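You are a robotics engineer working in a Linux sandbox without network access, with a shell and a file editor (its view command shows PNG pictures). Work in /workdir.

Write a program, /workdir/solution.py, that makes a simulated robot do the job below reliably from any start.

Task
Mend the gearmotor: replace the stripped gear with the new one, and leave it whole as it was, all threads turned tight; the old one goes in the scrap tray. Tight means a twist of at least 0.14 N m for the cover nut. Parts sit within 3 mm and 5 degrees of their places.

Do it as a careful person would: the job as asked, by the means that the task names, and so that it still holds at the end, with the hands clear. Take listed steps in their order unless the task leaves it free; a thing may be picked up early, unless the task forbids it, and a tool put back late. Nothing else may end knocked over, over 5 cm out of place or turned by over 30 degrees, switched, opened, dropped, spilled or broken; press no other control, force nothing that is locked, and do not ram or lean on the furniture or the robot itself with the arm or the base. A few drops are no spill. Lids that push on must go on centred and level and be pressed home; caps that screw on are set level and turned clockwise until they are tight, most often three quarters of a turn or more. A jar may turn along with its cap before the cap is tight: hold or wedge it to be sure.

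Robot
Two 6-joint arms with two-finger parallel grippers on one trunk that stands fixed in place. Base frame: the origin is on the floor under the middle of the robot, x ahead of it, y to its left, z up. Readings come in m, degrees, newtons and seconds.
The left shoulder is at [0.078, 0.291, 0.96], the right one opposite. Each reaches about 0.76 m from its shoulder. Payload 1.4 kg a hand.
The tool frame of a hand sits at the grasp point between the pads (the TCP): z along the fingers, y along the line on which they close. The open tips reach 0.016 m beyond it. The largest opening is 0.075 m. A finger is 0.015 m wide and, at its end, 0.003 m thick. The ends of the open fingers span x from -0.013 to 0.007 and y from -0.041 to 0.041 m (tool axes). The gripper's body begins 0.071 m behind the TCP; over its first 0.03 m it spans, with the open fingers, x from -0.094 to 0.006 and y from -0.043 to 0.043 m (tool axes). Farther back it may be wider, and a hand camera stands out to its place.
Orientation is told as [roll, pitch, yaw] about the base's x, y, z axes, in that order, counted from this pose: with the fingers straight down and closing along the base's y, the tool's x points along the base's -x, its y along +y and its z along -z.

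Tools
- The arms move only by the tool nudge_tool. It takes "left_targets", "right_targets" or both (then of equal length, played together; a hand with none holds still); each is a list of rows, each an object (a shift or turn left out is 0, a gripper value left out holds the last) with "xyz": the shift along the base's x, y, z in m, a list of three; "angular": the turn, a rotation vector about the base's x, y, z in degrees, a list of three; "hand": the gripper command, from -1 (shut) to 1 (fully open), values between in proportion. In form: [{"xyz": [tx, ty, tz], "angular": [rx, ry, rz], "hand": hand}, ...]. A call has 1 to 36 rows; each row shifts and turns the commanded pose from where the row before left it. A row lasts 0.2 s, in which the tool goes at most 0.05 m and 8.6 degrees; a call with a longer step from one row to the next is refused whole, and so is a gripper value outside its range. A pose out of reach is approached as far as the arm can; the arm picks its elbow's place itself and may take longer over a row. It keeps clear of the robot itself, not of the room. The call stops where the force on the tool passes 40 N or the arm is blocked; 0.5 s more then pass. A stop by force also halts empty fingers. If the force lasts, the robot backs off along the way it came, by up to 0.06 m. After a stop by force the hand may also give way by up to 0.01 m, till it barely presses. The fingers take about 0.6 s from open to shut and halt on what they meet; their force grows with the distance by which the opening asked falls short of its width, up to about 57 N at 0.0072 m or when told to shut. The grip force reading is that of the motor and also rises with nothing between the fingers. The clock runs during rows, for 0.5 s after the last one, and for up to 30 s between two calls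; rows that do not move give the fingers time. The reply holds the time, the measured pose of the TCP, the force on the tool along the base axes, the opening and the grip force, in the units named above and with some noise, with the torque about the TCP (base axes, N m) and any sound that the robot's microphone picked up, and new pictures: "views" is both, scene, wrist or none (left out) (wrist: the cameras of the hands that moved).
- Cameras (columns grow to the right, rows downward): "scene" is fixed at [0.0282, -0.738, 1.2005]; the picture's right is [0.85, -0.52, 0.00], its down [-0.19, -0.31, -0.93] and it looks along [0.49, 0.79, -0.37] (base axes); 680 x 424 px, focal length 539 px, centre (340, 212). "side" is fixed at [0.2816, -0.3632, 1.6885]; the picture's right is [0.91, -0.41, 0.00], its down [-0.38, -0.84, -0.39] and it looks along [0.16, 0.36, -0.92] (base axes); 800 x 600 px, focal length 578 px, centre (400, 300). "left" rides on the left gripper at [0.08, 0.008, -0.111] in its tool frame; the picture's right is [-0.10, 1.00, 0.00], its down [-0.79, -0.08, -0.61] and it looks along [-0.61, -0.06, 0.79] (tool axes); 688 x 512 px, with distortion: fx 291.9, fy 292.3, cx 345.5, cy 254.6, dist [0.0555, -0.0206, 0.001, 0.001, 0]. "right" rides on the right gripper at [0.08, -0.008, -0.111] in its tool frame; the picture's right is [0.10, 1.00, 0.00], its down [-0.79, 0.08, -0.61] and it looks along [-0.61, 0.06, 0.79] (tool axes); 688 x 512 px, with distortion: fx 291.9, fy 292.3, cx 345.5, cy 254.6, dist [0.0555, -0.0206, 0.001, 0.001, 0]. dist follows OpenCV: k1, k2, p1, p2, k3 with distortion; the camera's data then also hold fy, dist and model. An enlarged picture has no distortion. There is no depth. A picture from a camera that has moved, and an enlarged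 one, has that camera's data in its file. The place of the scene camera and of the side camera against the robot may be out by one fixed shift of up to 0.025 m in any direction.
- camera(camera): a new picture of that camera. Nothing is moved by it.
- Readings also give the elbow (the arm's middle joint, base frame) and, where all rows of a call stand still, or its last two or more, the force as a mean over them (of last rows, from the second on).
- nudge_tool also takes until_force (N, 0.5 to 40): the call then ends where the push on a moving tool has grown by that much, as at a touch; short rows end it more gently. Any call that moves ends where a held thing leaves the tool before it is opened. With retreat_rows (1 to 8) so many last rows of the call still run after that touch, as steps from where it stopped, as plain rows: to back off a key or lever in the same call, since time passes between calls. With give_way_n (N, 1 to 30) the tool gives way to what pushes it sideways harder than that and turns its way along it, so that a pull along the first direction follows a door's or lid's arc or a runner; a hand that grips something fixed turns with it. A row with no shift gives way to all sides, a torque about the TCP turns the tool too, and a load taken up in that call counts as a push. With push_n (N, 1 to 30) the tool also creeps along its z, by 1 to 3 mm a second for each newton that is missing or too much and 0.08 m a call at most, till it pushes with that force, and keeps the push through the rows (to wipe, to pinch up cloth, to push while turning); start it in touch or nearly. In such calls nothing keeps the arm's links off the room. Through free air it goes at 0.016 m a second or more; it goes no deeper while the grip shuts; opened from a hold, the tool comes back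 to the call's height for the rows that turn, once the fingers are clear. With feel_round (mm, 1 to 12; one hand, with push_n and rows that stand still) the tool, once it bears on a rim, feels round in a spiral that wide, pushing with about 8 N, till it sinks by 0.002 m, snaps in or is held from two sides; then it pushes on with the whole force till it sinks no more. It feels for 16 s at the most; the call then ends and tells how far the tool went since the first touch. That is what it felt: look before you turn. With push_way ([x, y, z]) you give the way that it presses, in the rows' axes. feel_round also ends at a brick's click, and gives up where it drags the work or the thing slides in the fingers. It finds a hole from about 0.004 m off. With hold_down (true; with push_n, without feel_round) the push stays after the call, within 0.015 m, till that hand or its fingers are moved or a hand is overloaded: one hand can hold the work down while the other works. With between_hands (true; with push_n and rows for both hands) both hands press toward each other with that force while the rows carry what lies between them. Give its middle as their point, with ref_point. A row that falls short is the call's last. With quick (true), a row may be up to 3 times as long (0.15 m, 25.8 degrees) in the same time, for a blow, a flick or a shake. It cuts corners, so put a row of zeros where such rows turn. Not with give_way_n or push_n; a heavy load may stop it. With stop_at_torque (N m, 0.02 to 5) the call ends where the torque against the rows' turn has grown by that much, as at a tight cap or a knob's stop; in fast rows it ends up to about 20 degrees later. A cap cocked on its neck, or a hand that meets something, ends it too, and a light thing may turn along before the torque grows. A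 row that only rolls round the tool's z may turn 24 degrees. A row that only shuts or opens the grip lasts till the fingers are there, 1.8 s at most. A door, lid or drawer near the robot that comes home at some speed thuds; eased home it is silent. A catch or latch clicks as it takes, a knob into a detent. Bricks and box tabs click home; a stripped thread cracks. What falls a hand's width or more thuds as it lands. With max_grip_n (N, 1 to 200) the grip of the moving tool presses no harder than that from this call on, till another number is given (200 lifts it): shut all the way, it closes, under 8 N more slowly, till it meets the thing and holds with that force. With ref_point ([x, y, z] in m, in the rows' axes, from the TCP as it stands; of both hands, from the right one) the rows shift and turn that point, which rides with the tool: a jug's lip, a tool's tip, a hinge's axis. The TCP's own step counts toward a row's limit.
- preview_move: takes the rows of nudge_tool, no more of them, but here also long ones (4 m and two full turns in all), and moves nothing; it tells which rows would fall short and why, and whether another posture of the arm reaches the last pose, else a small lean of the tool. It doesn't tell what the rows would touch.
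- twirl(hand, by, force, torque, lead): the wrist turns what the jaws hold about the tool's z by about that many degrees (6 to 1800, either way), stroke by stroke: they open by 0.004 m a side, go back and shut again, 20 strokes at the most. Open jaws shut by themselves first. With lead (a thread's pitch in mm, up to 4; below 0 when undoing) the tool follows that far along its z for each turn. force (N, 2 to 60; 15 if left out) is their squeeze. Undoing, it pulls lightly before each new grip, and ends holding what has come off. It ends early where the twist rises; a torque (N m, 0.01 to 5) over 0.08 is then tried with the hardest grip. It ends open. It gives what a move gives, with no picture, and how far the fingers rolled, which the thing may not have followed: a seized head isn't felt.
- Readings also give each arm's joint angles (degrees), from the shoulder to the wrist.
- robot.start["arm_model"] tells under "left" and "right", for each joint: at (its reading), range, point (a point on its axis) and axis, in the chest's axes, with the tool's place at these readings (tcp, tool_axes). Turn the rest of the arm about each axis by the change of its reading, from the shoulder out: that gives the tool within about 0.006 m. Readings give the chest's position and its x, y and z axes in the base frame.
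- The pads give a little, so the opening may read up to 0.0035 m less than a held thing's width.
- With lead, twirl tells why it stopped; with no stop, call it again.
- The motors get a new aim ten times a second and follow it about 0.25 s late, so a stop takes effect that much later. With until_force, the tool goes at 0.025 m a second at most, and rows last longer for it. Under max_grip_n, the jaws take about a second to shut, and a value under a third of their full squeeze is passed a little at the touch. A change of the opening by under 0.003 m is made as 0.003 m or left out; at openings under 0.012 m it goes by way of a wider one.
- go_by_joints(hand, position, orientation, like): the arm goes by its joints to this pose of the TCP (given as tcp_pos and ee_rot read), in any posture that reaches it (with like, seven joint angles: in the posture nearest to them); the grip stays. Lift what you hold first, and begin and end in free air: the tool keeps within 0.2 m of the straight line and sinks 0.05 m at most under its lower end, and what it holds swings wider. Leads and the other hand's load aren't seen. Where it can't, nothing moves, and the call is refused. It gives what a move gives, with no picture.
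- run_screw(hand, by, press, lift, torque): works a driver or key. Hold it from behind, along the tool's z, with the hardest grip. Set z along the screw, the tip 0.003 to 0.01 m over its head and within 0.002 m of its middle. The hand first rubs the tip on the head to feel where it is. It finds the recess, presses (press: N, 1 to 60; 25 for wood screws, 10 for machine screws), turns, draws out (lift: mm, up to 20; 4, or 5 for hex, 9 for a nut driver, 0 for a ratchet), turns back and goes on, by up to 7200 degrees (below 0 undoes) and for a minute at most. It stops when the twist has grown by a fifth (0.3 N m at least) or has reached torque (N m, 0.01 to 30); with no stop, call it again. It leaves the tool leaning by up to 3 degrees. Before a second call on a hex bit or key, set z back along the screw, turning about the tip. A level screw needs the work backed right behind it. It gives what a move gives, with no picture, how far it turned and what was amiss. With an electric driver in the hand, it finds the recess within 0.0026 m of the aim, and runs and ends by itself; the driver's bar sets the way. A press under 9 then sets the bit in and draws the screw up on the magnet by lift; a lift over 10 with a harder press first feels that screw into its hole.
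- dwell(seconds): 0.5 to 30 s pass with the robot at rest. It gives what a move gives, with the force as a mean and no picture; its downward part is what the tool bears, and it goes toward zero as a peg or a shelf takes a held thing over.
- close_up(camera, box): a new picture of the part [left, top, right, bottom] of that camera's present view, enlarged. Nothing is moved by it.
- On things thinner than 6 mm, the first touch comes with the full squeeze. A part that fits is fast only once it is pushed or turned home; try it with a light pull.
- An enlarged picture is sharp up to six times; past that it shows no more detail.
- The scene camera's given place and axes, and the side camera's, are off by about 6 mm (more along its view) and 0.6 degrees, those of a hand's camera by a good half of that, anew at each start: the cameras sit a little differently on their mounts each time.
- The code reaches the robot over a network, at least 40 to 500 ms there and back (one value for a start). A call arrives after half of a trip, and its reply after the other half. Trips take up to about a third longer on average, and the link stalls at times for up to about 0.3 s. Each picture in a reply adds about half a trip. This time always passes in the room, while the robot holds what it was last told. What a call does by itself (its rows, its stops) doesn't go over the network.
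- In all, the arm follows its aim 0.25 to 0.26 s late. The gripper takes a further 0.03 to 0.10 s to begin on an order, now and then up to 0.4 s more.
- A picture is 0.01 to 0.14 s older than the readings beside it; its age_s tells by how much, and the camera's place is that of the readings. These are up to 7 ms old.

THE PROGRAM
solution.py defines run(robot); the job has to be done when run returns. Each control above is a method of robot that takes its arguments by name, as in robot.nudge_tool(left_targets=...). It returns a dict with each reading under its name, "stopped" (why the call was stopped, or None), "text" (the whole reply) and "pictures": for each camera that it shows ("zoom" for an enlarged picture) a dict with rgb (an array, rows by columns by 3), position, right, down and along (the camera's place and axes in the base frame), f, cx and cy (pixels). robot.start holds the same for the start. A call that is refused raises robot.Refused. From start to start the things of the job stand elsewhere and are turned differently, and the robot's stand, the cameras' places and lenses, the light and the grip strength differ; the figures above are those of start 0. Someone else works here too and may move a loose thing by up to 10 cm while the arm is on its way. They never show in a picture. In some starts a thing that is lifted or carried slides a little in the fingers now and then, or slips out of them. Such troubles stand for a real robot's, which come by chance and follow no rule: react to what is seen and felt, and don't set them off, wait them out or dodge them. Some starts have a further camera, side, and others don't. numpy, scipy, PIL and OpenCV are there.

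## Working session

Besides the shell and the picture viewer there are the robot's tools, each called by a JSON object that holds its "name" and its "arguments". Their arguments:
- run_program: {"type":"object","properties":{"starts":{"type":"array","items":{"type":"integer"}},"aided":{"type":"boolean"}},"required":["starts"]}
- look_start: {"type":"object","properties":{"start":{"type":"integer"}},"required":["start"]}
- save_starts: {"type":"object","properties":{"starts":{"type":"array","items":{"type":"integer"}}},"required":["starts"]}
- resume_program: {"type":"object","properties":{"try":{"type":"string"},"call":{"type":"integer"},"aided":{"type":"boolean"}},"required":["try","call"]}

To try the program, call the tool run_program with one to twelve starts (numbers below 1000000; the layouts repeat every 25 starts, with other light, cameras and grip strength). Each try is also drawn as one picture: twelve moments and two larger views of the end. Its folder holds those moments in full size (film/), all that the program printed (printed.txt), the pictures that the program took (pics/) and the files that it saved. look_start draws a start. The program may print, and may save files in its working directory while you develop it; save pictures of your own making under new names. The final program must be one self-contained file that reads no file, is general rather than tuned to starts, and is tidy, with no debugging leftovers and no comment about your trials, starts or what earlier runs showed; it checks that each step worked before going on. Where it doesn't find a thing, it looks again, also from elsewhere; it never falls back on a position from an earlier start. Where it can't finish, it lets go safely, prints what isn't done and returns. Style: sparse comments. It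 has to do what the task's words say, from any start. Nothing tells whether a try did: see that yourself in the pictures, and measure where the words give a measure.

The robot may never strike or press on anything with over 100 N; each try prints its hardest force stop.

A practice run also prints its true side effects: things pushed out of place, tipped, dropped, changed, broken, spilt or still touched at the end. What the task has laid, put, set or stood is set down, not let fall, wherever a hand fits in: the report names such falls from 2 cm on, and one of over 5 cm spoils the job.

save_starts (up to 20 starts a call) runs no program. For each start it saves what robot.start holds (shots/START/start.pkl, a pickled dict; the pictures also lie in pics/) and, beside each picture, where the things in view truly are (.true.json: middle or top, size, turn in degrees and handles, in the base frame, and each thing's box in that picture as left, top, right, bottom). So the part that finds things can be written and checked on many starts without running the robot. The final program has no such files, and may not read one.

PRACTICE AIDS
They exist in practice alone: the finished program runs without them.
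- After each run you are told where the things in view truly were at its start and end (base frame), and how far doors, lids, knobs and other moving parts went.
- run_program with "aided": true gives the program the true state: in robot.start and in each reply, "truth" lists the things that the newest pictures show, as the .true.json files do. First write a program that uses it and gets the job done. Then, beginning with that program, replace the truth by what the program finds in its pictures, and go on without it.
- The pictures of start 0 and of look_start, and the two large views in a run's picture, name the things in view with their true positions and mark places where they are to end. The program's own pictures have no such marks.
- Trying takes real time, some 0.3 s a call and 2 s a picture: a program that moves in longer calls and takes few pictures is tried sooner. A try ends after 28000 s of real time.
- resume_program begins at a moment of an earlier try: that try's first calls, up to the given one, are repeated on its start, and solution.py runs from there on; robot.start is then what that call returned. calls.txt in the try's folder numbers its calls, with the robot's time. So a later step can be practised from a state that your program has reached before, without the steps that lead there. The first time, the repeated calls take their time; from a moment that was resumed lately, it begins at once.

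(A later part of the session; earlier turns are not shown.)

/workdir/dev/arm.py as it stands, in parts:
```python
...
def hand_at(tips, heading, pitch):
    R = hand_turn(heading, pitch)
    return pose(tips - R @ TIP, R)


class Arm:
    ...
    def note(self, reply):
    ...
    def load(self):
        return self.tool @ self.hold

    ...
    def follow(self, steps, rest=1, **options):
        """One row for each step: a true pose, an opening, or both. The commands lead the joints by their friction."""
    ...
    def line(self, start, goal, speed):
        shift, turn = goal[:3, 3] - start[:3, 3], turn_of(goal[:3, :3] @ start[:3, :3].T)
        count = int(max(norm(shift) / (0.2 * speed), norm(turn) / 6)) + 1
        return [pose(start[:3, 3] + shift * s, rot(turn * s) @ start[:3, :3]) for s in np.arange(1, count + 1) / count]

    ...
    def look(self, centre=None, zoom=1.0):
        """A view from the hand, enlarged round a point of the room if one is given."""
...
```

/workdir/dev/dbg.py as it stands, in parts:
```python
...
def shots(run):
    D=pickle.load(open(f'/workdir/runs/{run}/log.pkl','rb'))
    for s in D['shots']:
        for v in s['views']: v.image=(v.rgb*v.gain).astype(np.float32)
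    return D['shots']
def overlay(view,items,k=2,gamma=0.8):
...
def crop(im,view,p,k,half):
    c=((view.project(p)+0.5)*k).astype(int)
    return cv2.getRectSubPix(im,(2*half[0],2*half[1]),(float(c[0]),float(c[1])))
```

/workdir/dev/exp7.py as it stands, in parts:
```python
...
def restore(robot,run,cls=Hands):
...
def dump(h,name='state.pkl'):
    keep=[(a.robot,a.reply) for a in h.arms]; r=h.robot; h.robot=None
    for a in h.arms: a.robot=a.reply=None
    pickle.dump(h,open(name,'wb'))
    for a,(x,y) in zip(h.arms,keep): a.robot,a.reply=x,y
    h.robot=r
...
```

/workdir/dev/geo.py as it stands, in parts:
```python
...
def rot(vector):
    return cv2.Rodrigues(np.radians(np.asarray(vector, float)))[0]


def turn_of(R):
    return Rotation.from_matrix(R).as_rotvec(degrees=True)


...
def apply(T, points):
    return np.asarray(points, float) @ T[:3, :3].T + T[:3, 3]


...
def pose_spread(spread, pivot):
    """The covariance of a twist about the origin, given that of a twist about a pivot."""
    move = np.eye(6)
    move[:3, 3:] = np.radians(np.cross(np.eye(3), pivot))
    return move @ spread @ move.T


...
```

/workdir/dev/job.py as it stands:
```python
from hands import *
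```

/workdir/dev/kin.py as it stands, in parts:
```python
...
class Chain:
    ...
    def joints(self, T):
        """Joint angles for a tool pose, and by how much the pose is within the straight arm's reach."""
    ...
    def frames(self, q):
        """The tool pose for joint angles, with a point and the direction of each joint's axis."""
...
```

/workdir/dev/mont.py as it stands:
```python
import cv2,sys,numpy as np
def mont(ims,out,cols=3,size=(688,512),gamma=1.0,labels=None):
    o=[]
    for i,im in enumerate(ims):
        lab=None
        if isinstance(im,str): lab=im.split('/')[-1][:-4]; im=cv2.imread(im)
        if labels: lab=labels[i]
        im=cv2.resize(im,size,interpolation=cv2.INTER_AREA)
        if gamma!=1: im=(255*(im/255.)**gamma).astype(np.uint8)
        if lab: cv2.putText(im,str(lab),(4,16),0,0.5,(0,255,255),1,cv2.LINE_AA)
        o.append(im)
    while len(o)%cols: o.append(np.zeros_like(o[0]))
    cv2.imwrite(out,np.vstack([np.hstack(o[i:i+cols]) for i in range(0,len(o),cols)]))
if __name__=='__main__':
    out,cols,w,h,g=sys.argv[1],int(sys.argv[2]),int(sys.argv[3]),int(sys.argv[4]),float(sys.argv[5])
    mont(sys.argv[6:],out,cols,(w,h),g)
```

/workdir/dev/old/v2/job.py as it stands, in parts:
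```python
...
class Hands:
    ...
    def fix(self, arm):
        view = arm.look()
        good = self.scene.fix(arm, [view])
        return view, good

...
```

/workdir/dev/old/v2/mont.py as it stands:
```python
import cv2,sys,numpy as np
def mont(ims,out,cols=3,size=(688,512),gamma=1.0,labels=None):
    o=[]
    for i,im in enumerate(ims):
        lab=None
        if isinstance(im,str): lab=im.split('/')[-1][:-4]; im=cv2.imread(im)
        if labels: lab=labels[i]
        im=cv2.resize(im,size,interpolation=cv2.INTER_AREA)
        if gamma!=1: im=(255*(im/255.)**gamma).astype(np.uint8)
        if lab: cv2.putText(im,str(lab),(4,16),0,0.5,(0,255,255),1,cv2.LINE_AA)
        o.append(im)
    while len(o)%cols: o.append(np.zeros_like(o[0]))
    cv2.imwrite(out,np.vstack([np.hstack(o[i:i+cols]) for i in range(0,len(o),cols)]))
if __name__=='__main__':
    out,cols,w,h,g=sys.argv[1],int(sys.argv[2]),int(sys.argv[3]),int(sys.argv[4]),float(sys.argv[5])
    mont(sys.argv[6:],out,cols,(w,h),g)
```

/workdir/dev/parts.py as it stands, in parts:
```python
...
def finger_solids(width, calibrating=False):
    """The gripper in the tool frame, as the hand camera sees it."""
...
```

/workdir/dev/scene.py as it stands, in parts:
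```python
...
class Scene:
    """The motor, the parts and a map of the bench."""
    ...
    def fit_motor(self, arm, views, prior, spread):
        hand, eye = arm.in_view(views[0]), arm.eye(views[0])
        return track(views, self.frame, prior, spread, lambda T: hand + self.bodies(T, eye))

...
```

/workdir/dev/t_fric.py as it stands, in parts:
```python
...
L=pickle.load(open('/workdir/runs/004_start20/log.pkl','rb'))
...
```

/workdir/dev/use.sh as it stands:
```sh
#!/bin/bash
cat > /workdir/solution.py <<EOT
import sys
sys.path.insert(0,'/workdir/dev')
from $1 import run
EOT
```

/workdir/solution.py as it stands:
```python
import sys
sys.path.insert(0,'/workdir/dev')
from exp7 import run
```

{"name": "resume_program", "arguments": {"try": "010_start6", "call": 312}}

```text
start 6: the program ran to its end; ended at 891 s after 204 calls; force stops 0; side effects: none; picture: runs/012_start6/film.png
truly, at the start (base frame, m): new gear middle [0.582, 0.218, 0.747], turned -110.0 degrees; black gear middle [0.51, 0.261, 0.807], turned -90.0 degrees; blue gear middle [0.51, 0.235, 0.814], turned -90.0 degrees; gold gear middle [0.51, 0.208, 0.821], turned -90.0 degrees; output gear middle [0.51, 0.179, 0.839], turned -90.0 degrees; gear cover plate middle [0.51, 0.23, 0.841], turned -90.0 degrees; cover nut middle [0.51, 0.328, 0.845], turned -90.0 degrees; cover nut middle [0.51, 0.132, 0.845], turned -90.0 degrees; stripped gear middle [0.51, 0.287, 0.8], turned -90.0 degrees; scrap tray top [0.51, -0.15, 0.744], turned -90.0 degrees; scrap tray middle [0.51, -0.15, 0.757], turned -90.0 degrees
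truly, at the end (base frame, m): new gear middle [0.582, 0.218, 0.747], turned -110.0 degrees; black gear middle [0.51, 0.261, 0.807], turned -101.0 degrees; blue gear middle [0.51, 0.235, 0.814], turned 147.0 degrees; gold gear middle [0.51, 0.208, 0.821], turned -46.0 degrees; output gear middle [0.348, 0.271, 0.758], turned -89.0 degrees; gear cover plate middle [0.426, 0.232, 0.748], turned 90.0 degrees; cover nut middle [0.466, 0.398, 0.746], turned -92.0 degrees; cover nut middle [0.461, 0.063, 0.746], turned 1.0 degrees; stripped gear middle [0.51, 0.297, 0.809], turned -137.0 degrees; scrap tray top [0.51, -0.15, 0.744], turned -90.0 degrees; scrap tray middle [0.51, -0.15, 0.757], turned -90.0 degrees; leaflet middle [0.749, 0.213, 0.873], turned -86.0 degrees
a 12.3 dtool [0. 0. 0.] [0. 0. 0.]
   sight gold gear met 0.9 colour 0.96 d [-1.5   0.   -1.28 -0.46 -0.23  0.  ]
   fix left True 0.61 maha 3.3 dtool [ 0.19 -0.6   0.51] [ 0.04 -0.07 -0.46]
   sight gold gear met 0.92 colour 0.93 d [ 1.19 -0.56  0.96 -0.04  0.01  0.  ]
  842.5 l at gold gear [ -26.26 -155.25    6.63] w 23.4 F [-2.4 -0.7  1.5] T [ 0.02  0.05 -0.02] 
  844.0 l gripped [ -25.97 -154.17    6.78] w 12.6 F [ 0.1 -0.1  1.8] T [ 0.01  0.04 -0.01] 
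   fix left True 0.88 maha 16.7 dtool [-1.45  4.2   1.54] [0.53 0.24 1.04]
   sight gold gear met 0.87 colour 0.89 d [ 1.64 -0.65 -0.94 -0.04  1.87  0.  ]
   fix left True 0.85 maha 12.1 dtool [ 0.24 -2.8  -1.99] [-0.51  0.3  -0.37]
   sight gold gear met 0.79 colour 0.84 d [-0.01 -0.1   0.08  0.    0.01  0.  ]
  861.5 l hover [26.01  0.43 90.09] w 12.6 F [-2.7 -0.4 -1.9] T [ 0.02 -0.01  0.02] 
  864.9 l ready (0, 0, 0) [22.34 -0.39 91.83] w 12.6 F [ 3.3 -1.1 -0.6] T [0.   0.02 0.02] 
  866.5 l    pushed [22.9   0.55 87.56] w 12.6 F [-1.4  0.4  0.2] T [ 0.02 -0.01  0.02] 
  876.5 l    spiral [20.52  1.18 83.41] w 12.6 F [ 1.9 -0.5 -0.4] T [-0.01  0.   -0.01] 
  878.4 l    home -3 [22.13  1.07 73.02] w 12.6 F [ 0.3  0.3 -0.2] T [-0.03  0.04 -0.01] 
   fix left True 0.86 maha 4.7 dtool [ 0.27  0.96 -0.11] [ 0.18  0.08 -0.  ]
   sight gold gear met 0.74 colour 0.9 d [-1.03  0.98 -0.86 -1.22 -1.15  0.  ]
   choose output gear l0:1.37 l10:1.95 l20:1.90 l30:1.85 l40:1.80
   fix left False 0.53 maha 5.7 dtool [0. 0. 0.] [0. 0. 0.]
   sight output gear met 0.76 colour 0.95 d [ 1.76 -2.16  0.39 -0.46  0.13  0.  ]
   fix left True 0.63 maha 1.8 dtool [-0.09 -0.28  0.96] [ 0.02 -0.05 -0.09]
   sight output gear met 0.0 colour 0.0 d [-3.94 -2.77 -0.62  0.23 -0.29  0.  ]
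Traceback (most recent call last):
  File "/workdir/dev/exp7.py", line 60, in run
    arm,G,at=fetch(h,part,home); e=part.entry
             ~~~~~^^^^^^^^^^^^^
  File "/workdir/dev/exp7.py", line 35, in fetch
    m,arm,hold=h.choose(part,[part.T,home]); h.take(arm,part,hold)
                                             ~~~~~~^^^^^^^^^^^^^^^
  File "/workdir/dev/hands.py", line 160, in take
    self.check_place(arm, part, (1, 1, 0.5, 0.5, 0.5, 0.5) if part.seated else (3, 3, 1.5, 1, 1, 2))
    ~~~~~~~~~~~~~~~~^^^^^^^^^^^^^^^^^^^^^^^^^^^^^^^^^^^^^^^^^^^^^^^^^^^^^^^^^^^^^^^^^^^^^^^^^^^^^^^^
  File "/workdir/dev/hands.py", line 132, in check_place
    raise Trouble(f'the {part.name} is not where it was')
arm.Trouble: the output gear is not where it was
```

```bash
cd /workdir; cut -c1-200 runs/012_start6/printed.txt | head -150; tail -3 runs/012_start6/calls.txt
```

```text
   choose stripped gear l0:1.54 l10:1.70 l20:1.65 l30:1.51 l40:1.47
   fix left True 0.64 maha 13.6 dtool [-2.88  0.97  1.68] [-0.27  0.39  0.83]
   sight stripped gear met 0.73 colour 0.97 d [ 1.51  1.82 -0.75  1.4  -1.01 -0.  ]
   fix left True 0.64 maha 11.4 dtool [ 0.32  0.14 -0.9 ] [ 0.18 -0.26 -0.37]
   sight stripped gear met 0.73 colour 0.99 d [-0.1   2.57  0.66 -0.33  2.34  0.  ]
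  587.8 l at stripped gear [-159.43  -97.79    7.75] w 23.4 F [ 0.2 -0.1  2.3] T [-0.06  0.04 -0.01] 
  589.4 l gripped [-158.98  -97.47    7.96] w 10.5 F [ 0.2 -0.3  1.1] T [-0.02 -0.02 -0.01] 
   fix left True 0.81 maha 6.4 dtool [ 2.21  1.74 -1.43] [ 0.   -0.52 -0.06]
   sight stripped gear met 0.8 colour 0.98 d [ 0.04 -0.   -0.43  1.54  1.04  0.  ]
   fix left True 0.81 maha 6.3 dtool [-0.13 -1.87 -0.63] [-0.1   0.05 -0.24]
   sight stripped gear met 0.8 colour 0.98 d [-0.09  0.11 -0.02  0.27  0.34 -0.  ]
  601.2 l hover [-55.49  -0.67  70.  ] w 10.5 F [1.4 0.8 0.1] T [ 0.04  0.01 -0.04] 
  609.2 l ready (1, 0, 0) [-57.01  -0.09  71.59] w 10.5 F [ 1.8  0.8 -0.7] T [-0.01  0.02 -0.03] 
  610.9 l    pushed [-57.61  -0.62  65.71] w 10.5 F [ 0.9 -0.5  2.8] T [ 0.01  0.01 -0.03] 
  614.3 l ready (-1, 0, 0) [-57.35  -0.64  71.06] w 10.5 F [ 0.4 -0.1 -0.2] T [0.01 0.   0.  ] 
  616.0 l    pushed [-57.43  -0.71  65.67] w 10.5 F [-1.1 -0.1  1. ] T [0.03 0.   0.04] 
  618.4 l ready (0, 1, 0) [-58.2    0.1   70.85] w 10.5 F [-3.3  0.2 -0.6] T [ 0.02 -0.02  0.  ] 
  620.0 l    pushed [-57.91   0.52  65.74] w 10.5 F [ 0.2 -0.1  1.7] T [-0.02  0.01  0.04] 
  628.1 l ready (0, -1, 0) [-56.29   0.13  72.75] w 10.5 F [-1.2 -1.2 -0.1] T [ 0.04  0.02 -0.01] 
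  629.9 l    pushed [-55.85   1.54  64.33] w 10.5 F [ 0.6 -0.5  1.6] T [-0.01 -0.01 -0.03] 
  638.1 l ready (2, 0, 0) [-56.87   0.87  68.94] w 10.5 F [ 0.5 -0.2 -0.5] T [ 0.   -0.01  0.01] 
  639.8 l    pushed [-57.78   3.02  65.81] w 10.5 F [-0.8  0.8  1.2] T [ 0.01  0.03 -0.02] 
  649.8 l    spiral [-59.71   3.82  66.08] w 10.5 F [3.2 0.3 1.8] T [-0.02  0.01 -0.02] 
  657.6 l ready (0, -2, 0) [-54.56  -1.23  68.91] w 10.5 F [ 0.1  0.4 -0.2] T [-0.04  0.01 -0.03] 
  659.3 l    pushed [-55.29   0.45  63.8 ] w 10.5 F [ 0.  -0.2 -0.5] T [ 0.03  0.04 -0.01] 
  667.4 l ready (-2, 1, 0) [-59.18  -2.23  70.39] w 10.5 F [-0.3  0.3 -0.4] T [ 0.01 -0.02  0.01] 
  669.0 l    pushed [-58.11  -0.17  65.7 ] w 10.5 F [-0.9  0.1  1.7] T [ 0.   -0.05  0.01] 
      text: ['the left tool went since the first touch: [-0.0003, 0.0001, -0.0001]']
  686.5 l    felt [-57.84   0.17  64.88] w 10.5 F [ 0.8 -0.2  4.2] T [-0.02 -0.02 -0.02] 
  696.3 l ready (0, 2.5, 0) [-59.99  -0.59  71.  ] w 10.2 F [-2.6  0.7 -0.9] T [ 0.02 -0.06  0.01] 
  697.9 l    pushed [-59.78  -2.39  65.51] w 10.2 F [-0.1  0.3  4.2] T [ 0.02  0.01 -0.02] 
      text: ['the left tool went since the first touch: [0.0, 0.0002, -0.0001]']
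  715.2 l    felt [-59.15  -1.86  64.81] w 10.2 F [-0.8  0.4  7.5] T [-0.07  0.   -0.01] 
  724.6 l ready (0, 0, 0) [-56.53   0.18  69.95] w 10.2 F [-1.5  0.1 -0.2] T [-0.03  0.03 -0.01] 
  726.4 l    pushed [-57.76  -0.84  65.27] w 10.2 F [-2.5 -0.5  0.7] T [ 0.01 -0.02  0.03] 
  728.4 l    home -3 [-56.76  -0.64  65.07] w 10.2 F [0.4 0.2 7.5] T [-0.05 -0.02 -0.02] 
   fix left True 0.79 maha 5.1 dtool [0.02 1.62 0.26] [0.15 0.   0.33]
   sight stripped gear met 0.32 colour 0.95 d [ 1.7   0.74  1.86  0.87 -0.09 -0.  ]
the stripped gear is not where it was
   choose black gear l0:1.40 l10:1.70 l20:1.62 l30:1.57 l40:1.49
   fix left True 0.75 maha 7.5 dtool [-0.94 -2.59  1.47] [-0.2   0.33 -0.42]
   sight black gear met 0.84 colour 0.9 d [-0.83 -0.61  0.81 -0.06  0.64  0.  ]
   fix left False 0.59 maha 6.2 dtool [0. 0. 0.] [0. 0. 0.]
   sight black gear met 0.91 colour 0.93 d [ 0.39  0.23  0.33 -0.31  0.93 -0.  ]
  746.8 l at black gear [-178.83    3.77    7.97] w 23.4 F [-3.3 -1.   2.1] T [ 0.04 -0.03  0.02] 
  748.3 l gripped [-178.33    3.32    8.33] w 10.5 F [-0.5  0.6  0.7] T [-0.02 -0.01 -0.03] 
   fix left True 0.75 maha 2.2 dtool [ 1.11  1.03 -1.37] [ 0.19 -0.15  0.2 ]
   sight black gear met 0.75 colour 0.99 d [ 2.   -0.65 -1.28  0.35  0.94 -0.  ]
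   fix left True 0.86 maha 3.7 dtool [ 0.33 -0.25  2.5 ] [-0.23 -0.09 -0.22]
   sight black gear met 0.77 colour 0.98 d [-0.61  0.1   0.11 -0.09  0.43  0.  ]
  765.2 l hover [-31.5    0.78  80.89] w 10.5 F [0.6 0.3 1.4] T [ 0.03 -0.02 -0.01] 
  773.0 l ready (0, 0, 0) [-30.92   1.16  79.43] w 10.5 F [ 0.5  0.1 -1.1] T [0.   0.01 0.  ] 
  774.9 l    pushed [-30.6   -0.23  66.27] w 10.5 F [0.9 0.1 1.6] T [-0.01  0.03  0.02] 
  776.6 l    home -3 [-30.51  -0.19  60.99] w 10.5 F [-1.9 -0.2  3.2] T [ 0.03 -0.02 -0.02] 
   fix left True 0.76 maha 10.4 dtool [ 0.83 -0.51 -2.2 ] [ 0.04 -0.09  0.16]
   sight black gear met 0.68 colour 0.7 d [ 0.58  0.18 -0.93 -0.79  1.57 -0.  ]
   choose blue gear l0:1.53 l10:1.70 l20:1.65 l30:1.60 l40:1.56
   fix left True 0.61 maha 4.9 dtool [-2.16 -0.99  0.81] [-0.37  0.35  0.08]
   sight blue gear met 0.83 colour 0.99 d [ 3.34 -1.85 -0.95 -0.22 -0.62 -0.  ]
   fix left True 0.68 maha 1.6 dtool [1.16 0.76 0.56] [ 0.22 -0.23 -0.05]
   sight blue gear met 0.91 colour 1.0 d [-1.7   0.4   1.04 -0.13 -0.3  -0.  ]
  798.1 l at blue gear [ -98.74 -153.61    7.44] w 23.4 F [-1.4  0.6  0.6] T [ 0.01  0.   -0.01] 
  799.6 l gripped [ -99.22 -153.84    7.51] w 10.5 F [-0.8  1.2  2.6] T [-0.04 -0.03  0.  ] 
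   fix left True 0.87 maha 13.0 dtool [ 0.05  1.9  -0.66] [ 0.87 -0.01  0.45]
   sight blue gear met 0.84 colour 0.99 d [-0.09  0.06  0.21  0.22  0.36  0.  ]
   fix left True 0.89 maha 10.6 dtool [-0.6  -2.34  0.05] [-0.08  0.05 -0.15]
   sight blue gear met 0.82 colour 0.99 d [-0.05  0.06  0.14  0.07  0.06 -0.  ]
  814.8 l hover [-3.05  1.75 87.85] w 10.5 F [ 1.2 -0.4 -0.4] T [0.01 0.01 0.07] 
  822.8 l ready (0, 0, 0) [-4.94  0.58 84.54] w 10.5 F [ 0.1 -0.3 -0.2] T [-0.01  0.02  0.01] 
  824.6 l    pushed [-4.39 -0.97 76.95] w 10.5 F [ 0.7  0.1 -0.4] T [0.02 0.03 0.01] 
  826.5 l    home -3 [-4.24 -0.61 68.  ] w 10.5 F [-0.8 -0.1  3.2] T [ 0.01 -0.03  0.04] 
   fix left True 0.82 maha 21.8 dtool [ 1.28 -0.2  -1.79] [-0.37 -0.15 -0.37]
   sight blue gear met 0.8 colour 0.99 d [ 0.1   0.25 -0.11 -0.84  2.52  0.  ]
   choose gold gear l0:1.58 l10:1.74 l20:1.70 l30:1.63 l40:1.54
   fix left False 0.52 maha 12.3 dtool [0. 0. 0.] [0. 0. 0.]
   sight gold gear met 0.9 colour 0.96 d [-1.5   0.   -1.28 -0.46 -0.23  0.  ]
   fix left True 0.61 maha 3.3 dtool [ 0.19 -0.6   0.51] [ 0.04 -0.07 -0.46]
   sight gold gear met 0.92 colour 0.93 d [ 1.19 -0.56  0.96 -0.04  0.01  0.  ]
  842.5 l at gold gear [ -26.26 -155.25    6.63] w 23.4 F [-2.4 -0.7  1.5] T [ 0.02  0.05 -0.02] 
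  844.0 l gripped [ -25.97 -154.17    6.78] w 12.6 F [ 0.1 -0.1  1.8] T [ 0.01  0.04 -0.01] 
   fix left True 0.88 maha 16.7 dtool [-1.45  4.2   1.54] [0.53 0.24 1.04]
   sight gold gear met 0.87 colour 0.89 d [ 1.64 -0.65 -0.94 -0.04  1.87  0.  ]
   fix left True 0.85 maha 12.1 dtool [ 0.24 -2.8  -1.99] [-0.51  0.3  -0.37]
   sight gold gear met 0.79 colour 0.84 d [-0.01 -0.1   0.08  0.    0.01  0.  ]
  861.5 l hover [26.01  0.43 90.09] w 12.6 F [-2.7 -0.4 -1.9] T [ 0.02 -0.01  0.02] 
  864.9 l ready (0, 0, 0) [22.34 -0.39 91.83] w 12.6 F [ 3.3 -1.1 -0.6] T [0.   0.02 0.02] 
  866.5 l    pushed [22.9   0.55 87.56] w 12.6 F [-1.4  0.4  0.2] T [ 0.02 -0.01  0.02] 
  876.5 l    spiral [20.52  1.18 83.41] w 12.6 F [ 1.9 -0.5 -0.4] T [-0.01  0.   -0.01] 
  878.4 l    home -3 [22.13  1.07 73.02] w 12.6 F [ 0.3  0.3 -0.2] T [-0.03  0.04 -0.01] 
   fix left True 0.86 maha 4.7 dtool [ 0.27  0.96 -0.11] [ 0.18  0.08 -0.  ]
   sight gold gear met 0.74 colour 0.9 d [-1.03  0.98 -0.86 -1.22 -1.15  0.  ]
   choose output gear l0:1.37 l10:1.95 l20:1.90 l30:1.85 l40:1.80
   fix left False 0.53 maha 5.7 dtool [0. 0. 0.] [0. 0. 0.]
   sight output gear met 0.76 colour 0.95 d [ 1.76 -2.16  0.39 -0.46  0.13  0.  ]
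   fix left True 0.63 maha 1.8 dtool [-0.09 -0.28  0.96] [ 0.02 -0.05 -0.09]
   sight output gear met 0.0 colour 0.0 d [-3.94 -2.77 -0.62  0.23 -0.29  0.  ]
Traceback (most recent call last):
  File "/workdir/dev/exp7.py", line 60, in run
    arm,G,at=fetch(h,part,home); e=part.entry
             ~~~~~^^^^^^^^^^^^^
  File "/workdir/dev/exp7.py", line 35, in fetch
    m,arm,hold=h.choose(part,[part.T,home]); h.take(arm,part,hold)
                                             ~~~~~~^^^^^^^^^^^^^^^
  File "/workdir/dev/hands.py", line 160, in take
    self.check_place(arm, part, (1, 1, 0.5, 0.5, 0.5, 0.5) if part.seated else (3, 3, 1.5, 1, 1, 2))
    ~~~~~~~~~~~~~~~~^^^^^^^^^^^^^^^^^^^^^^^^^^^^^^^^^^^^^^^^^^^^^^^^^^^^^^^^^^^^^^^^^^^^^^^^^^^^^^^^
  File "/workdir/dev/hands.py", line 132, in check_place
    raise Trouble(f'the {part.name} is not where it was')
arm.Trouble: the output gear is not where it was
514 889.8 s nudge_tool
515 890.2 s camera
516 890.8 s close_up
```

```bash
cd /workdir/dev; cat > t_sh.py <<'E'
from dbg import *
import sys
def ovl(s,k=2,half=(330,240),vi=1):
    sc=Scene(); P={p.name:p for p in sc.parts}
    name=s['tag'].split(' ',1)[1]; p=P[name]; v=s['views'][vi]
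    M=inv(s['eye'])@s['motor']; hand=[(finger_solids(v.width),inv(s['camera']))]
    B={n:(P[n].solids,inv(s['eye'])@W) for n,(st,W) in s['parts'].items() if W is not None}
    if s['held']: B[s['held']]=(P[s['held']].solids,inv(s['camera'])@s['hold'])
    T=B[name][1]
    im=overlay(v,[(sc.frame,M,hand+list(B.values())),(p.solids,T,hand+[(sc.frame,M)]+[b for n,b in B.items() if n!=name])],k)
    return crop(im,v,apply(T,Z*0),k,half)
if __name__=='__main__':
    S=shots(sys.argv[1]); 
    if len(sys.argv)==2: print([(i,s['tag']) for i,s in enumerate(S)])
    else:
        I=[int(x) for x in sys.argv[2:]]; mont([ovl(S[i]) for i in I],'/tmp/m1.png',min(3,len(I)) if len(I)!=4 else 2,(660,480),labels=[f'{i} '+S[i]['tag'] for i in I])
E
python3 t_sh.py 012_start6; python3 t_sh.py 012_start6 1 2 3 4 8 18
```

```text
[(0, 'over stripped gear'), (1, 'over stripped gear'), (2, 'held stripped gear'), (3, 'held stripped gear'), (4, 'over stripped gear'), (5, 'over black gear'), (6, 'over black gear'), (7, 'held black gear'), (8, 'held black gear'), (9, 'over black gear'), (10, 'over blue gear'), (11, 'over blue gear'), (12, 'held blue gear'), (13, 'held blue gear'), (14, 'over blue gear'), (15, 'over gold gear'), (16, 'over gold gear'), (17, 'held gold gear'), (18, 'held gold gear'), (19, 'over gold gear'), (20, 'over output gear'), (21, 'over output gear')]
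```

View /tmp/m1.png

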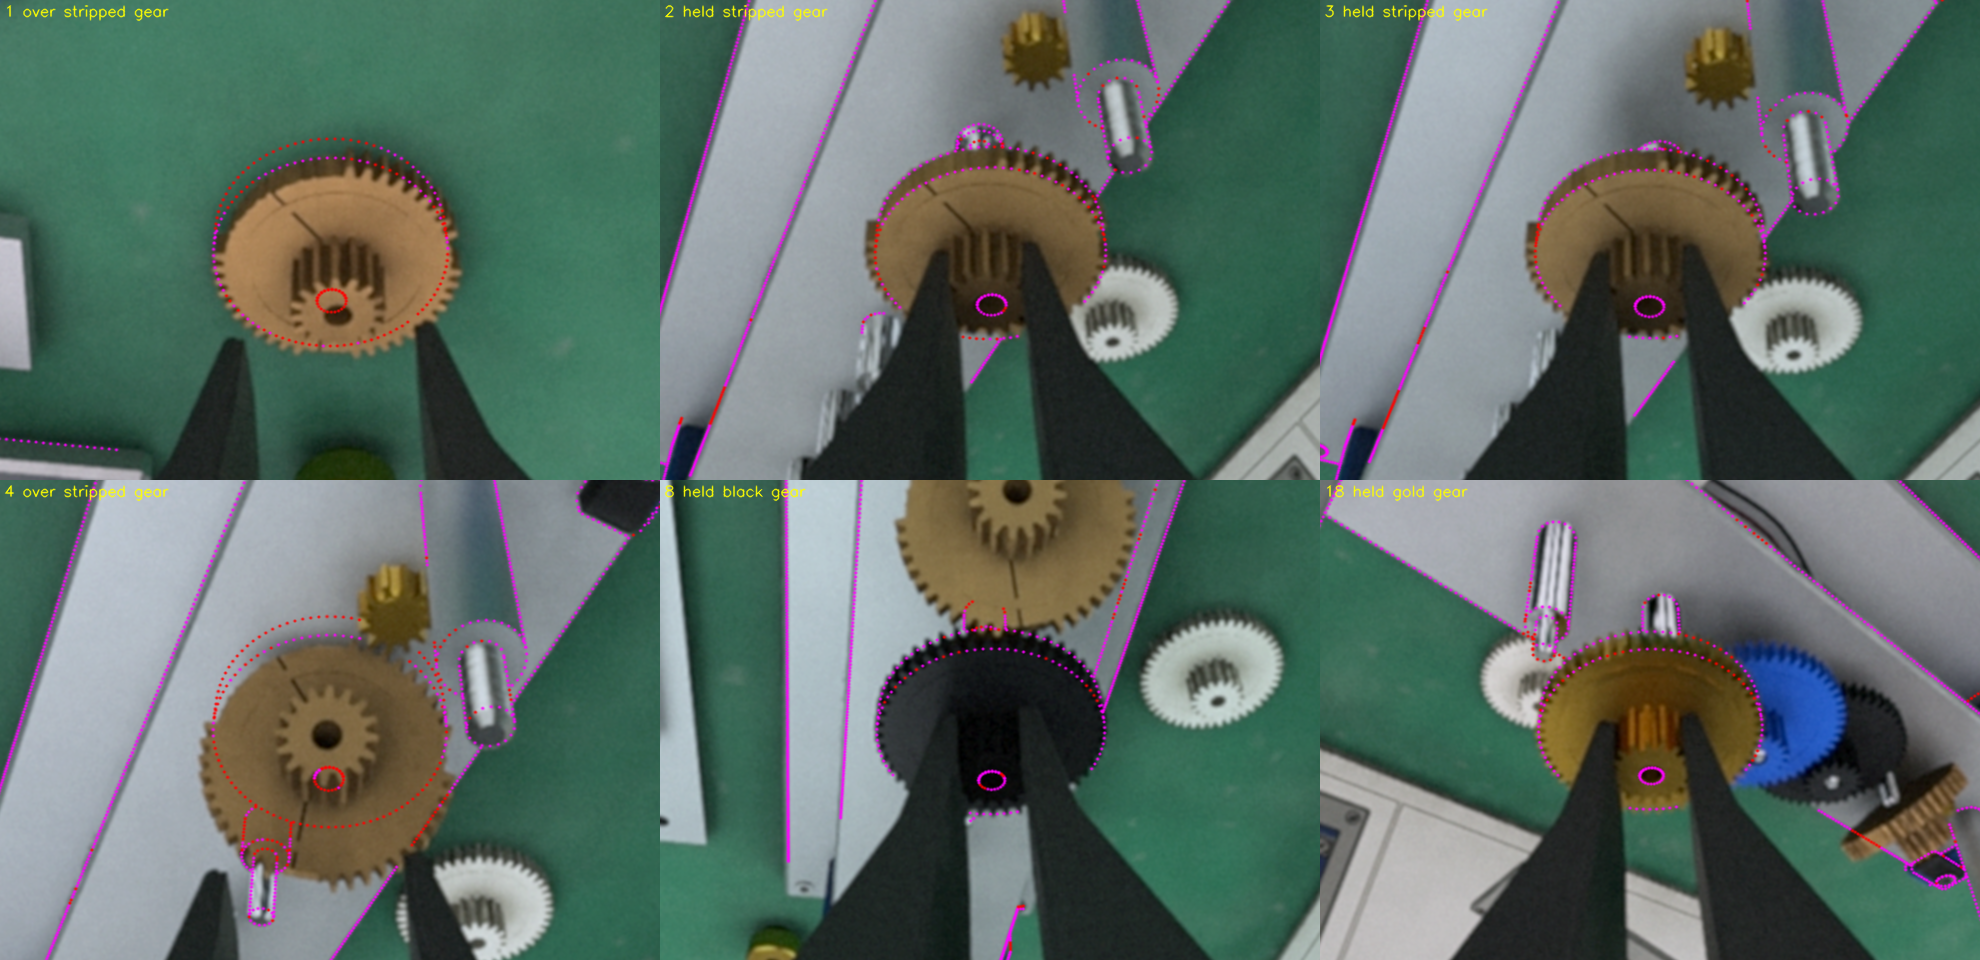

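```bash
cd /workdir/dev; cat t_fric.py; cat > t_step.py <<'E'
import pickle,numpy as np,sys
from kin import *
np.set_printoptions(suppress=True,linewidth=220,precision=2,sign=' ')
D=pickle.load(open(f'/workdir/runs/011_start{sys.argv[1]}/log.pkl','rb')); L=D['L']
for i in range(1,int(sys.argv[2])):
    l,p=L[i],L[i-1]
    print(f"{l['tag']:7s}",'dc',np.round(l['cmd'][0]-p['cmd'][0],1)[:2],'dq',l['q'][0]-p['q'][0],'lag',l['cmd'][0]-l['q'][0],'F',l['F'][0]) if l['tag']!='go' else print('go lag',l['cmd'][0]-l['q'][0])
E
python3 t_step.py 6 46
```

```text
from cal1 import *
from kin import *
st=pickle.load(open('/workdir/shots/20/start.pkl','rb')); c=Chain(st,'left')
L=pickle.load(open('/workdir/runs/004_start20/log.pkl','rb'))
np.set_printoptions(suppress=True,linewidth=200,precision=2)
prev=None
for P,R,r in L[4:48]:
    qc=c.joints(pose(P*1000,R))[0]
    T=pose(1000*np.array(r['left_tcp_pos']),Rotation.from_euler('xyz',r['left_ee_rot'],degrees=True).as_matrix()@DOWN)
    q=c.joints(T)[0]
    if prev is not None: print('dcmd',qc-prev[0],'dq',q-prev[1],'e',qc-q)
    prev=qc,q
go lag [ 0.43  0.09  0.   -0.39 -0.1   0.43]
up      dc [ 2.  2.] dq [ 2.17  1.72 -1.63  1.36  1.65  1.97] lag [ 0.26  0.37 -0.36  0.24  0.25  0.46] F [-0.9 -0.5 -0.8]
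up      dc [ 0.3  0.3] dq [ 0.43  0.48 -0.36  0.45  0.34  0.53] lag [ 0.12  0.18 -0.31  0.1   0.21  0.22] F [-1.7  0.9  0. ]
up      dc [ 0.3  0.3] dq [ 0.24  0.11 -0.4   0.37  0.31  0.14] lag [ 0.18  0.37 -0.2   0.03  0.21  0.38] F [-1.1  0.1 -0.9]
down    dc [-4.6 -4.6] dq [-4.43 -3.76  3.85 -4.06 -3.94 -4.13] lag [ 0.02 -0.47  0.54 -0.52 -0.45 -0.08] F [ 1.7  0.4  0.8]
down    dc [-0.3 -0.3] dq [-0.3  -0.67  0.7  -0.76 -0.26 -0.3 ] lag [ 0.02 -0.11  0.14 -0.06 -0.49 -0.08] F [-1.   0.7 -0.2]
down    dc [-0.3 -0.3] dq [-0.26 -0.29  0.49 -0.32 -0.48 -0.26] lag [-0.02 -0.11 -0.05 -0.03 -0.3  -0.12] F [-0.8  1.2 -1.3]
dither  dc [ 2.6  2.6] dq [ 2.49  2.79 -2.72  2.53  2.3   2.49] lag [ 0.09 -0.31  0.07  0.03 -0.   -0.01] F [-1.4 -0.9 -0.2]
rest    dc [ 0.  0.] dq [ 0.  0.  0.  0.  0.  0.] lag [ 0.09 -0.31  0.07  0.03 -0.   -0.01] F [-0.2  0.7 -0.2]
go lag [-0.    0.52 -0.37 -0.24 -0.   -0.1 ]
up      dc [ 2.  2.] dq [ 1.82  1.93 -1.93  1.45  1.65  1.62] lag [ 0.18  0.58 -0.44  0.31  0.35  0.28] F [-2.7 -0.7 -0.1]
up      dc [ 0.3  0.3] dq [ 0.27  0.72 -0.77  0.63  0.42  0.17] lag [ 0.21  0.16  0.02 -0.02  0.23  0.41] F [-0.2  0.4  0.6]
up      dc [ 0.3  0.3] dq [ 0.46  0.04 -0.03 -0.02  0.02  0.46] lag [ 0.05  0.43 -0.24  0.3   0.51  0.25] F [ 0.  -0.6  0.1]
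down    dc [-4.6 -4.6] dq [-4.32 -3.85  4.08 -4.   -3.94 -4.12] lag [-0.24 -0.33  0.28 -0.3  -0.15 -0.24] F [ 2.2  0.6  1.4]
down    dc [-0.3 -0.3] dq [-0.57 -0.27  0.42 -0.37  0.02 -0.47] lag [ 0.04 -0.35  0.16 -0.23 -0.47 -0.06] F [ 0.8  0.7  0.1]
down    dc [-0.3 -0.3] dq [-0.12 -0.47  0.4  -0.46 -0.47 -0.22] lag [-0.14 -0.18  0.06 -0.08 -0.3  -0.14] F [ 0.9  1.2 -0.5]
dither  dc [ 2.6  2.6] dq [ 2.29  2.31 -2.26  2.55  2.4   2.29] lag [ 0.17  0.11 -0.29 -0.03 -0.1   0.17] F [ 0.4 -0.5 -0.1]
rest    dc [ 0.  0.] dq [-0.01 -0.    0.01 -0.   -0.   -0.01] lag [ 0.19  0.12 -0.29 -0.02 -0.1   0.19] F [ 0.  -0.2 -0.6]
go lag [ 1.88  5.59 -9.7   4.65 -0.07 -6.72]
up      dc [ 2.  2.] dq [ 2.08  0.49  1.26 -0.14  1.73  1.56] lag [  1.81   7.1  -12.96   6.79   0.2   -6.28] F [-3.6 -2.  -0.8]
up      dc [ 0.3  0.3] dq [ 0.09 -0.05  0.06 -0.06 -0.09  0.09] lag [  2.02   7.45 -13.32   7.15   0.58  -6.07] F [-0.4  0.7  0.6]
up      dc [ 0.3  0.3] dq [ 0.28  0.36 -0.26  0.29  0.13  0.18] lag [  2.04   7.38 -13.37   7.16   0.76  -5.94] F [-0.6  0.7 -0.3]
down    dc [-4.6 -4.6] dq [-4.37 -2.85  1.67 -3.09 -3.73 -4.16] lag [  1.81   5.63 -10.44   5.64  -0.12  -6.38] F [ 3.8  1.4  2.4]
down    dc [-0.3 -0.3] dq [-0.38 -0.4   0.38 -0.4  -0.43 -0.39] lag [  1.89   5.73 -10.52   5.74   0.02  -6.3 ] F [ 3.7  1.3  1.2]
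down    dc [-0.3 -0.3] dq [-0.35  0.01  0.08 -0.03 -0.03 -0.36] lag [  1.94   5.41 -10.3    5.47  -0.25  -6.24] F [-0.8  0.5 -0.9]
dither  dc [ 2.6  2.6] dq [ 2.53  1.8  -1.93  2.36  2.1   2.55] lag [  2.01   6.22 -10.97   5.71   0.25  -6.19] F [ 0.1  0.1  0.2]
rest    dc [ 0.  0.] dq [ 0.  0.  0.  0.  0.  0.] lag [  2.01   6.22 -10.97   5.71   0.25  -6.19] F [-0.5  0.3  0. ]
go lag [ 1.75  4.94 -8.13  3.26  0.38 -6.31]
up      dc [ 2.  2.] dq [ 2.01  1.03 -1.04  1.38  1.38  2.29] lag [ 1.74  5.91 -9.09  3.88  1.   -6.6 ] F [-1.1 -0.1 -0.1]
up      dc [ 0.3  0.3] dq [ 0.29  0.53 -0.56  0.65  0.66  0.25] lag [ 1.76  5.68 -8.83  3.53  0.64 -6.55] F [-1.9 -0.7 -0.5]
up      dc [ 0.3  0.3] dq [ 0.49  0.22 -0.08  0.23  0.05  0.56] lag [ 1.57  5.76 -9.05  3.6   0.89 -6.81] F [-0.9 -0.3 -0.4]
down    dc [-4.6 -4.6] dq [-4.64 -3.51  3.29 -3.97 -3.94 -4.81] lag [ 1.61  4.67 -7.74  2.97  0.23 -6.6 ] F [ 1.9  1.5  1.1]
down    dc [-0.3 -0.3] dq [-0.17 -0.25  0.17 -0.26 -0.37 -0.27] lag [ 1.49  4.61 -7.6   2.93  0.31 -6.64] F [ 0.1  0.3  0. ]
down    dc [-0.3 -0.3] dq [-0.39 -0.62  0.62 -0.5  -0.5  -0.33] lag [ 1.58  4.93 -7.93  3.14  0.51 -6.6 ] F [ 1.3  0.8  1.3]
dither  dc [ 2.6  2.6] dq [ 2.58  2.45 -2.58  2.84  2.4   2.73] lag [ 1.6   5.09 -7.95  2.9   0.71 -6.74] F [-1.8  0.  -0.9]
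rest    dc [ 0.  0.] dq [ 0.14 -0.08  0.07 -0.06 -0.08  0.02] lag [ 1.46  5.16 -8.02  2.96  0.79 -6.76] F [-0.5 -0.7 -0.1]
go lag [ 1.97  3.34 -4.29  1.72  0.01 -6.93]
up      dc [ 2.  2.] dq [ 2.05  1.55 -1.2   1.59  1.83  1.6 ] lag [ 1.92  3.79 -5.1   2.13  0.18 -6.53] F [-1.8 -1.7 -1.4]
up      dc [ 0.3  0.3] dq [ 0.47  0.24 -0.32  0.32  0.24  0.32] lag [ 1.75  3.85 -5.08  2.11  0.25 -6.55] F [-0.1 -0.2  0. ]
up      dc [ 0.3  0.3] dq [ 0.37  0.33 -0.3   0.21  0.24  0.32] lag [ 1.68  3.82 -5.08  2.2   0.31 -6.57] F [-0.7 -0.2 -0.4]
down    dc [-4.6 -4.6] dq [-4.79 -3.85  3.5  -3.7  -3.63 -4.87] lag [ 1.87  3.07 -3.98  1.3  -0.66 -6.3 ] F [ 2.1  0.9 -0.3]
down    dc [-0.3 -0.3] dq [-0.16 -0.48  0.39 -0.41 -0.47 -0.11] lag [ 1.73  3.24 -4.08  1.41 -0.49 -6.49] F [ 2.1 -0.2  0.8]
down    dc [-0.3 -0.3] dq [-0.47 -0.17  0.13 -0.09 -0.07 -0.35] lag [ 1.9   3.11 -3.91  1.2  -0.73 -6.45] F [ 1.  -0.5  0.2]
dither  dc [ 2.6  2.6] dq [ 2.78  2.27 -2.03  1.97  1.98  2.74] lag [ 1.72  3.44 -4.49  1.83 -0.1  -6.59] F [-0.5  1.   0.4]
rest    dc [ 0.  0.] dq [ 0.  0.  0.  0.  0.  0.] lag [ 1.72  3.44 -4.49  1.83 -0.1  -6.59] F [-0.3 -0.4  0.8]
```

```bash
cd /workdir/dev; cat > t_step2.py <<'E'
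import pickle,numpy as np,sys,glob
from kin import *
np.set_printoptions(suppress=True,linewidth=220,precision=2,sign=' ')
J=[];C=[];REST=[]
for f in sorted(glob.glob('/workdir/runs/011_start*/log.pkl')):
  D=pickle.load(open(f,'rb')); L=D['L']
  for k in(0,1):
    ch=D['chains'][k]; j=[];c=[]
    for i in range(1,len(L)-8,9):
        for a in (i+1,i+4):
            lag=np.array([L[n]['cmd'][k]-L[n]['q'][k] for n in range(a,a+3)]); 
            cart=np.array([np.r_[rot(-Z*L[n]['q'][k][0])@(L[n]['C'][k]-L[n]['R'][k])[:3,3],rot(-Z*L[n]['q'][k][0])@turn_of(L[n]['C'][k][:3,:3]@L[n]['R'][k][:3,:3].T)] for n in range(a,a+3)])
            if np.abs(lag).max()<1.2: j+=list((lag-lag.mean(0))*1.22); c+=list((cart-cart.mean(0))*1.22)
        REST.append(np.abs(L[i+8]['q'][k]-L[i+7]['q'][k]).max())
    if j: print(f[-16:-8],k,len(j),np.std(j,0),np.std(c,0)); J+=j; C+=c
print(np.corrcoef(np.array(J).T)); print(np.corrcoef(np.array(C).T)); print(np.sort(REST)[::6])
E
python3 t_step2.py
```

```text
1_start0 0 12 [ 0.11  0.18  0.21  0.15  0.11  0.07] [ 0.44  0.57  0.29  0.11  0.14  0.06]
1_start0 1 12 [ 0.13  0.13  0.12  0.15  0.15  0.14] [ 0.57  0.45  0.37  0.15  0.18  0.05]
_start16 0 12 [ 0.11  0.15  0.17  0.18  0.11  0.17] [ 0.31  0.51  0.45  0.11  0.18  0.11]
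_start16 1 12 [ 0.1   0.15  0.17  0.16  0.17  0.07] [ 0.29  0.29  0.54  0.17  0.16  0.05]
1_start2 0 12 [ 0.06  0.13  0.13  0.09  0.05  0.1 ] [ 0.38  0.21  0.45  0.05  0.16  0.13]
1_start2 1 12 [ 0.12  0.2   0.25  0.2   0.14  0.12] [ 0.38  0.43  0.31  0.14  0.17  0.16]
_start20 0 12 [ 0.09  0.16  0.19  0.11  0.13  0.05] [ 0.52  0.2   0.34  0.13  0.1   0.07]
_start20 1 12 [ 0.09  0.14  0.13  0.15  0.12  0.18] [ 0.52  0.38  0.38  0.12  0.16  0.15]
_start23 0 12 [ 0.08  0.14  0.17  0.16  0.13  0.09] [ 0.18  0.45  0.29  0.13  0.15  0.05]
_start23 1 12 [ 0.12  0.15  0.19  0.19  0.15  0.09] [ 0.35  0.48  0.29  0.15  0.17  0.07]
1_start5 0 12 [ 0.1   0.16  0.11  0.13  0.14  0.07] [ 0.31  0.23  0.3   0.14  0.19  0.11]
1_start5 1 12 [ 0.08  0.16  0.16  0.18  0.16  0.09] [ 0.3   0.27  0.45  0.16  0.19  0.04]
1_start6 0 12 [ 0.09  0.16  0.2   0.18  0.12  0.09] [ 0.29  0.33  0.45  0.12  0.16  0.05]
1_start6 1 12 [ 0.07  0.18  0.26  0.18  0.09  0.08] [ 0.41  0.28  0.45  0.09  0.13  0.06]
1_start9 0 12 [ 0.1   0.17  0.18  0.17  0.19  0.13] [ 0.32  0.46  0.33  0.18  0.18  0.12]
1_start9 1 12 [ 0.08  0.11  0.13  0.18  0.1   0.12] [ 0.31  0.35  0.51  0.1   0.16  0.11]
[[ 1.   -0.04 -0.1  -0.05 -0.73  0.59]
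 [-0.04  1.   -0.86  0.81  0.16  0.03]
 [-0.1  -0.86  1.   -0.86 -0.04 -0.08]
 [-0.05  0.81 -0.86  1.    0.19  0.01]
 [-0.73  0.16 -0.04  0.19  1.   -0.43]
 [ 0.59  0.03 -0.08  0.01 -0.43  1.  ]]
[[ 1.    0.15  0.15 -0.26 -0.27  0.15]
 [ 0.15  1.    0.16 -0.07  0.01  0.06]
 [ 0.15  0.16  1.   -0.19 -0.42  0.21]
 [-0.26 -0.07 -0.19  1.    0.3  -0.24]
 [-0.27  0.01 -0.42  0.3   1.   -0.17]
 [ 0.15  0.06  0.21 -0.24 -0.17  1.  ]]
[ 0.    0.    0.    0.    0.    0.    0.    0.    0.    0.    0.    0.01  0.02  0.02  0.02  0.02  0.03  0.03  0.06  0.08  0.09  0.09  0.11  0.13]
```

```bash
cd /workdir/dev; cat > exp8.py <<'E'
from exp7 import *
def run(robot):
    h=restore(robot,'010_start6/state.pkl'); sc=h.scene; a=h.arms[0]; L=[]; rng=np.random.default_rng(0)
    T0=hand_at(apply(sc.motor,[-5,-3,112]),10,10)
    a.follow(a.line(a.tool,T0,60)); sc.fix(a,[a.look()])
    def move(tag,path,rest=0,**kw):
        rows=[]
        for q in path:
            T=a.chain.frames(q)[0]
            rows.append({'xyz':((T-a.command)[:3,3]/1000).tolist(),'angular':turn_of(T[:3,:3]@a.command[:3,:3].T).tolist()}); a.command=T
        r=robot.nudge_tool(left_targets=rows+[{}]*rest,**kw); a.note(r)
        v=a.look(); prior=inv(a.eye())@sc.motor
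        T,info,met=sc.fit_motor(a,[v],prior,pose_spread(np.diag([2,2,2,.5,.5,.5])**2,100*Z))
        L.append(dict(tag=tag,t=r['time'],cmd=a.chain.joints(a.command)[0],q=a.q,J=r['left_joint angles'],F=a.force,Tq=a.torque,C=a.command,R=a.reading,T=T,met=met,info=info))
    try:
        q0=a.chain.joints(a.command)[0]; w=np.array([1,.5,-.5,1,1,1.])
        for d in [0,.3,.6,.9,1.2,1.5,1.2,.9,.6,.3,0,-.3,-.6,-.3,0,.3,.6]: move('saw',[q0+d*w])
        move('rest',[],3); move('rest',[],3)
        for k in range(6): move('tiny',[q0+.6*w+0.001*(k+1)])
        for k in range(4): move('tiny5',[q0+.6*w+0.001*(k*5+j+7) for j in range(5)])
        for k in range(30): move('rand',[q0+rng.normal(0,.6,6)],rest=k%2)
        for k in range(8):
            c=a.chain.joints(a.command)[0]; g=q0+(-1)**k*1.0*w
            move('slow',[c+(g-c)*s for s in np.arange(1,9)/8])
    except Exception: traceback.print_exc()
    pickle.dump(dict(L=L,chain=a.chain,camera=a.camera,error=a.error,motor=sc.motor),open('log.pkl','wb'))
E
bash use.sh exp8
```

```text
(no output)
```

{"name": "resume_program", "arguments": {"try": "010_start6", "call": 312}}

```text
start 6: the program ran to its end; ended at 711 s after 136 calls; force stops 0; side effects: none; picture: runs/013_start6/film.png
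truly, at the start (base frame, m): new gear middle [0.582, 0.218, 0.747], turned -110.0 degrees; black gear middle [0.51, 0.261, 0.807], turned -90.0 degrees; blue gear middle [0.51, 0.235, 0.814], turned -90.0 degrees; gold gear middle [0.51, 0.208, 0.821], turned -90.0 degrees; output gear middle [0.51, 0.179, 0.839], turned -90.0 degrees; gear cover plate middle [0.51, 0.23, 0.841], turned -90.0 degrees; cover nut middle [0.51, 0.328, 0.845], turned -90.0 degrees; cover nut middle [0.51, 0.132, 0.845], turned -90.0 degrees; stripped gear middle [0.51, 0.287, 0.8], turned -90.0 degrees; scrap tray top [0.51, -0.15, 0.744], turned -90.0 degrees; scrap tray middle [0.51, -0.15, 0.757], turned -90.0 degrees
truly, at the end (base frame, m): new gear middle [0.582, 0.218, 0.747], turned -110.0 degrees; black gear middle [0.515, 0.408, 0.747], turned -28.0 degrees; blue gear middle [0.358, 0.329, 0.747], turned -151.0 degrees; gold gear middle [0.357, 0.256, 0.747], turned -90.0 degrees; output gear middle [0.368, 0.182, 0.758], turned -90.0 degrees; gear cover plate middle [0.426, 0.232, 0.748], turned 90.0 degrees; cover nut middle [0.466, 0.398, 0.746], turned -92.0 degrees; cover nut middle [0.461, 0.063, 0.746], turned 1.0 degrees; stripped gear middle [0.412, 0.388, 0.747], turned -44.0 degrees; scrap tray top [0.51, -0.15, 0.744], turned -90.0 degrees; leaflet middle [0.749, 0.213, 0.873], turned -86.0 degrees; scrap tray middle [0.51, -0.15, 0.757], turned -90.0 degrees
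   fix left True 0.8 maha 4.8 dtool [ 0.18  1.41 -1.08] [0.2  0.14 0.18]
```

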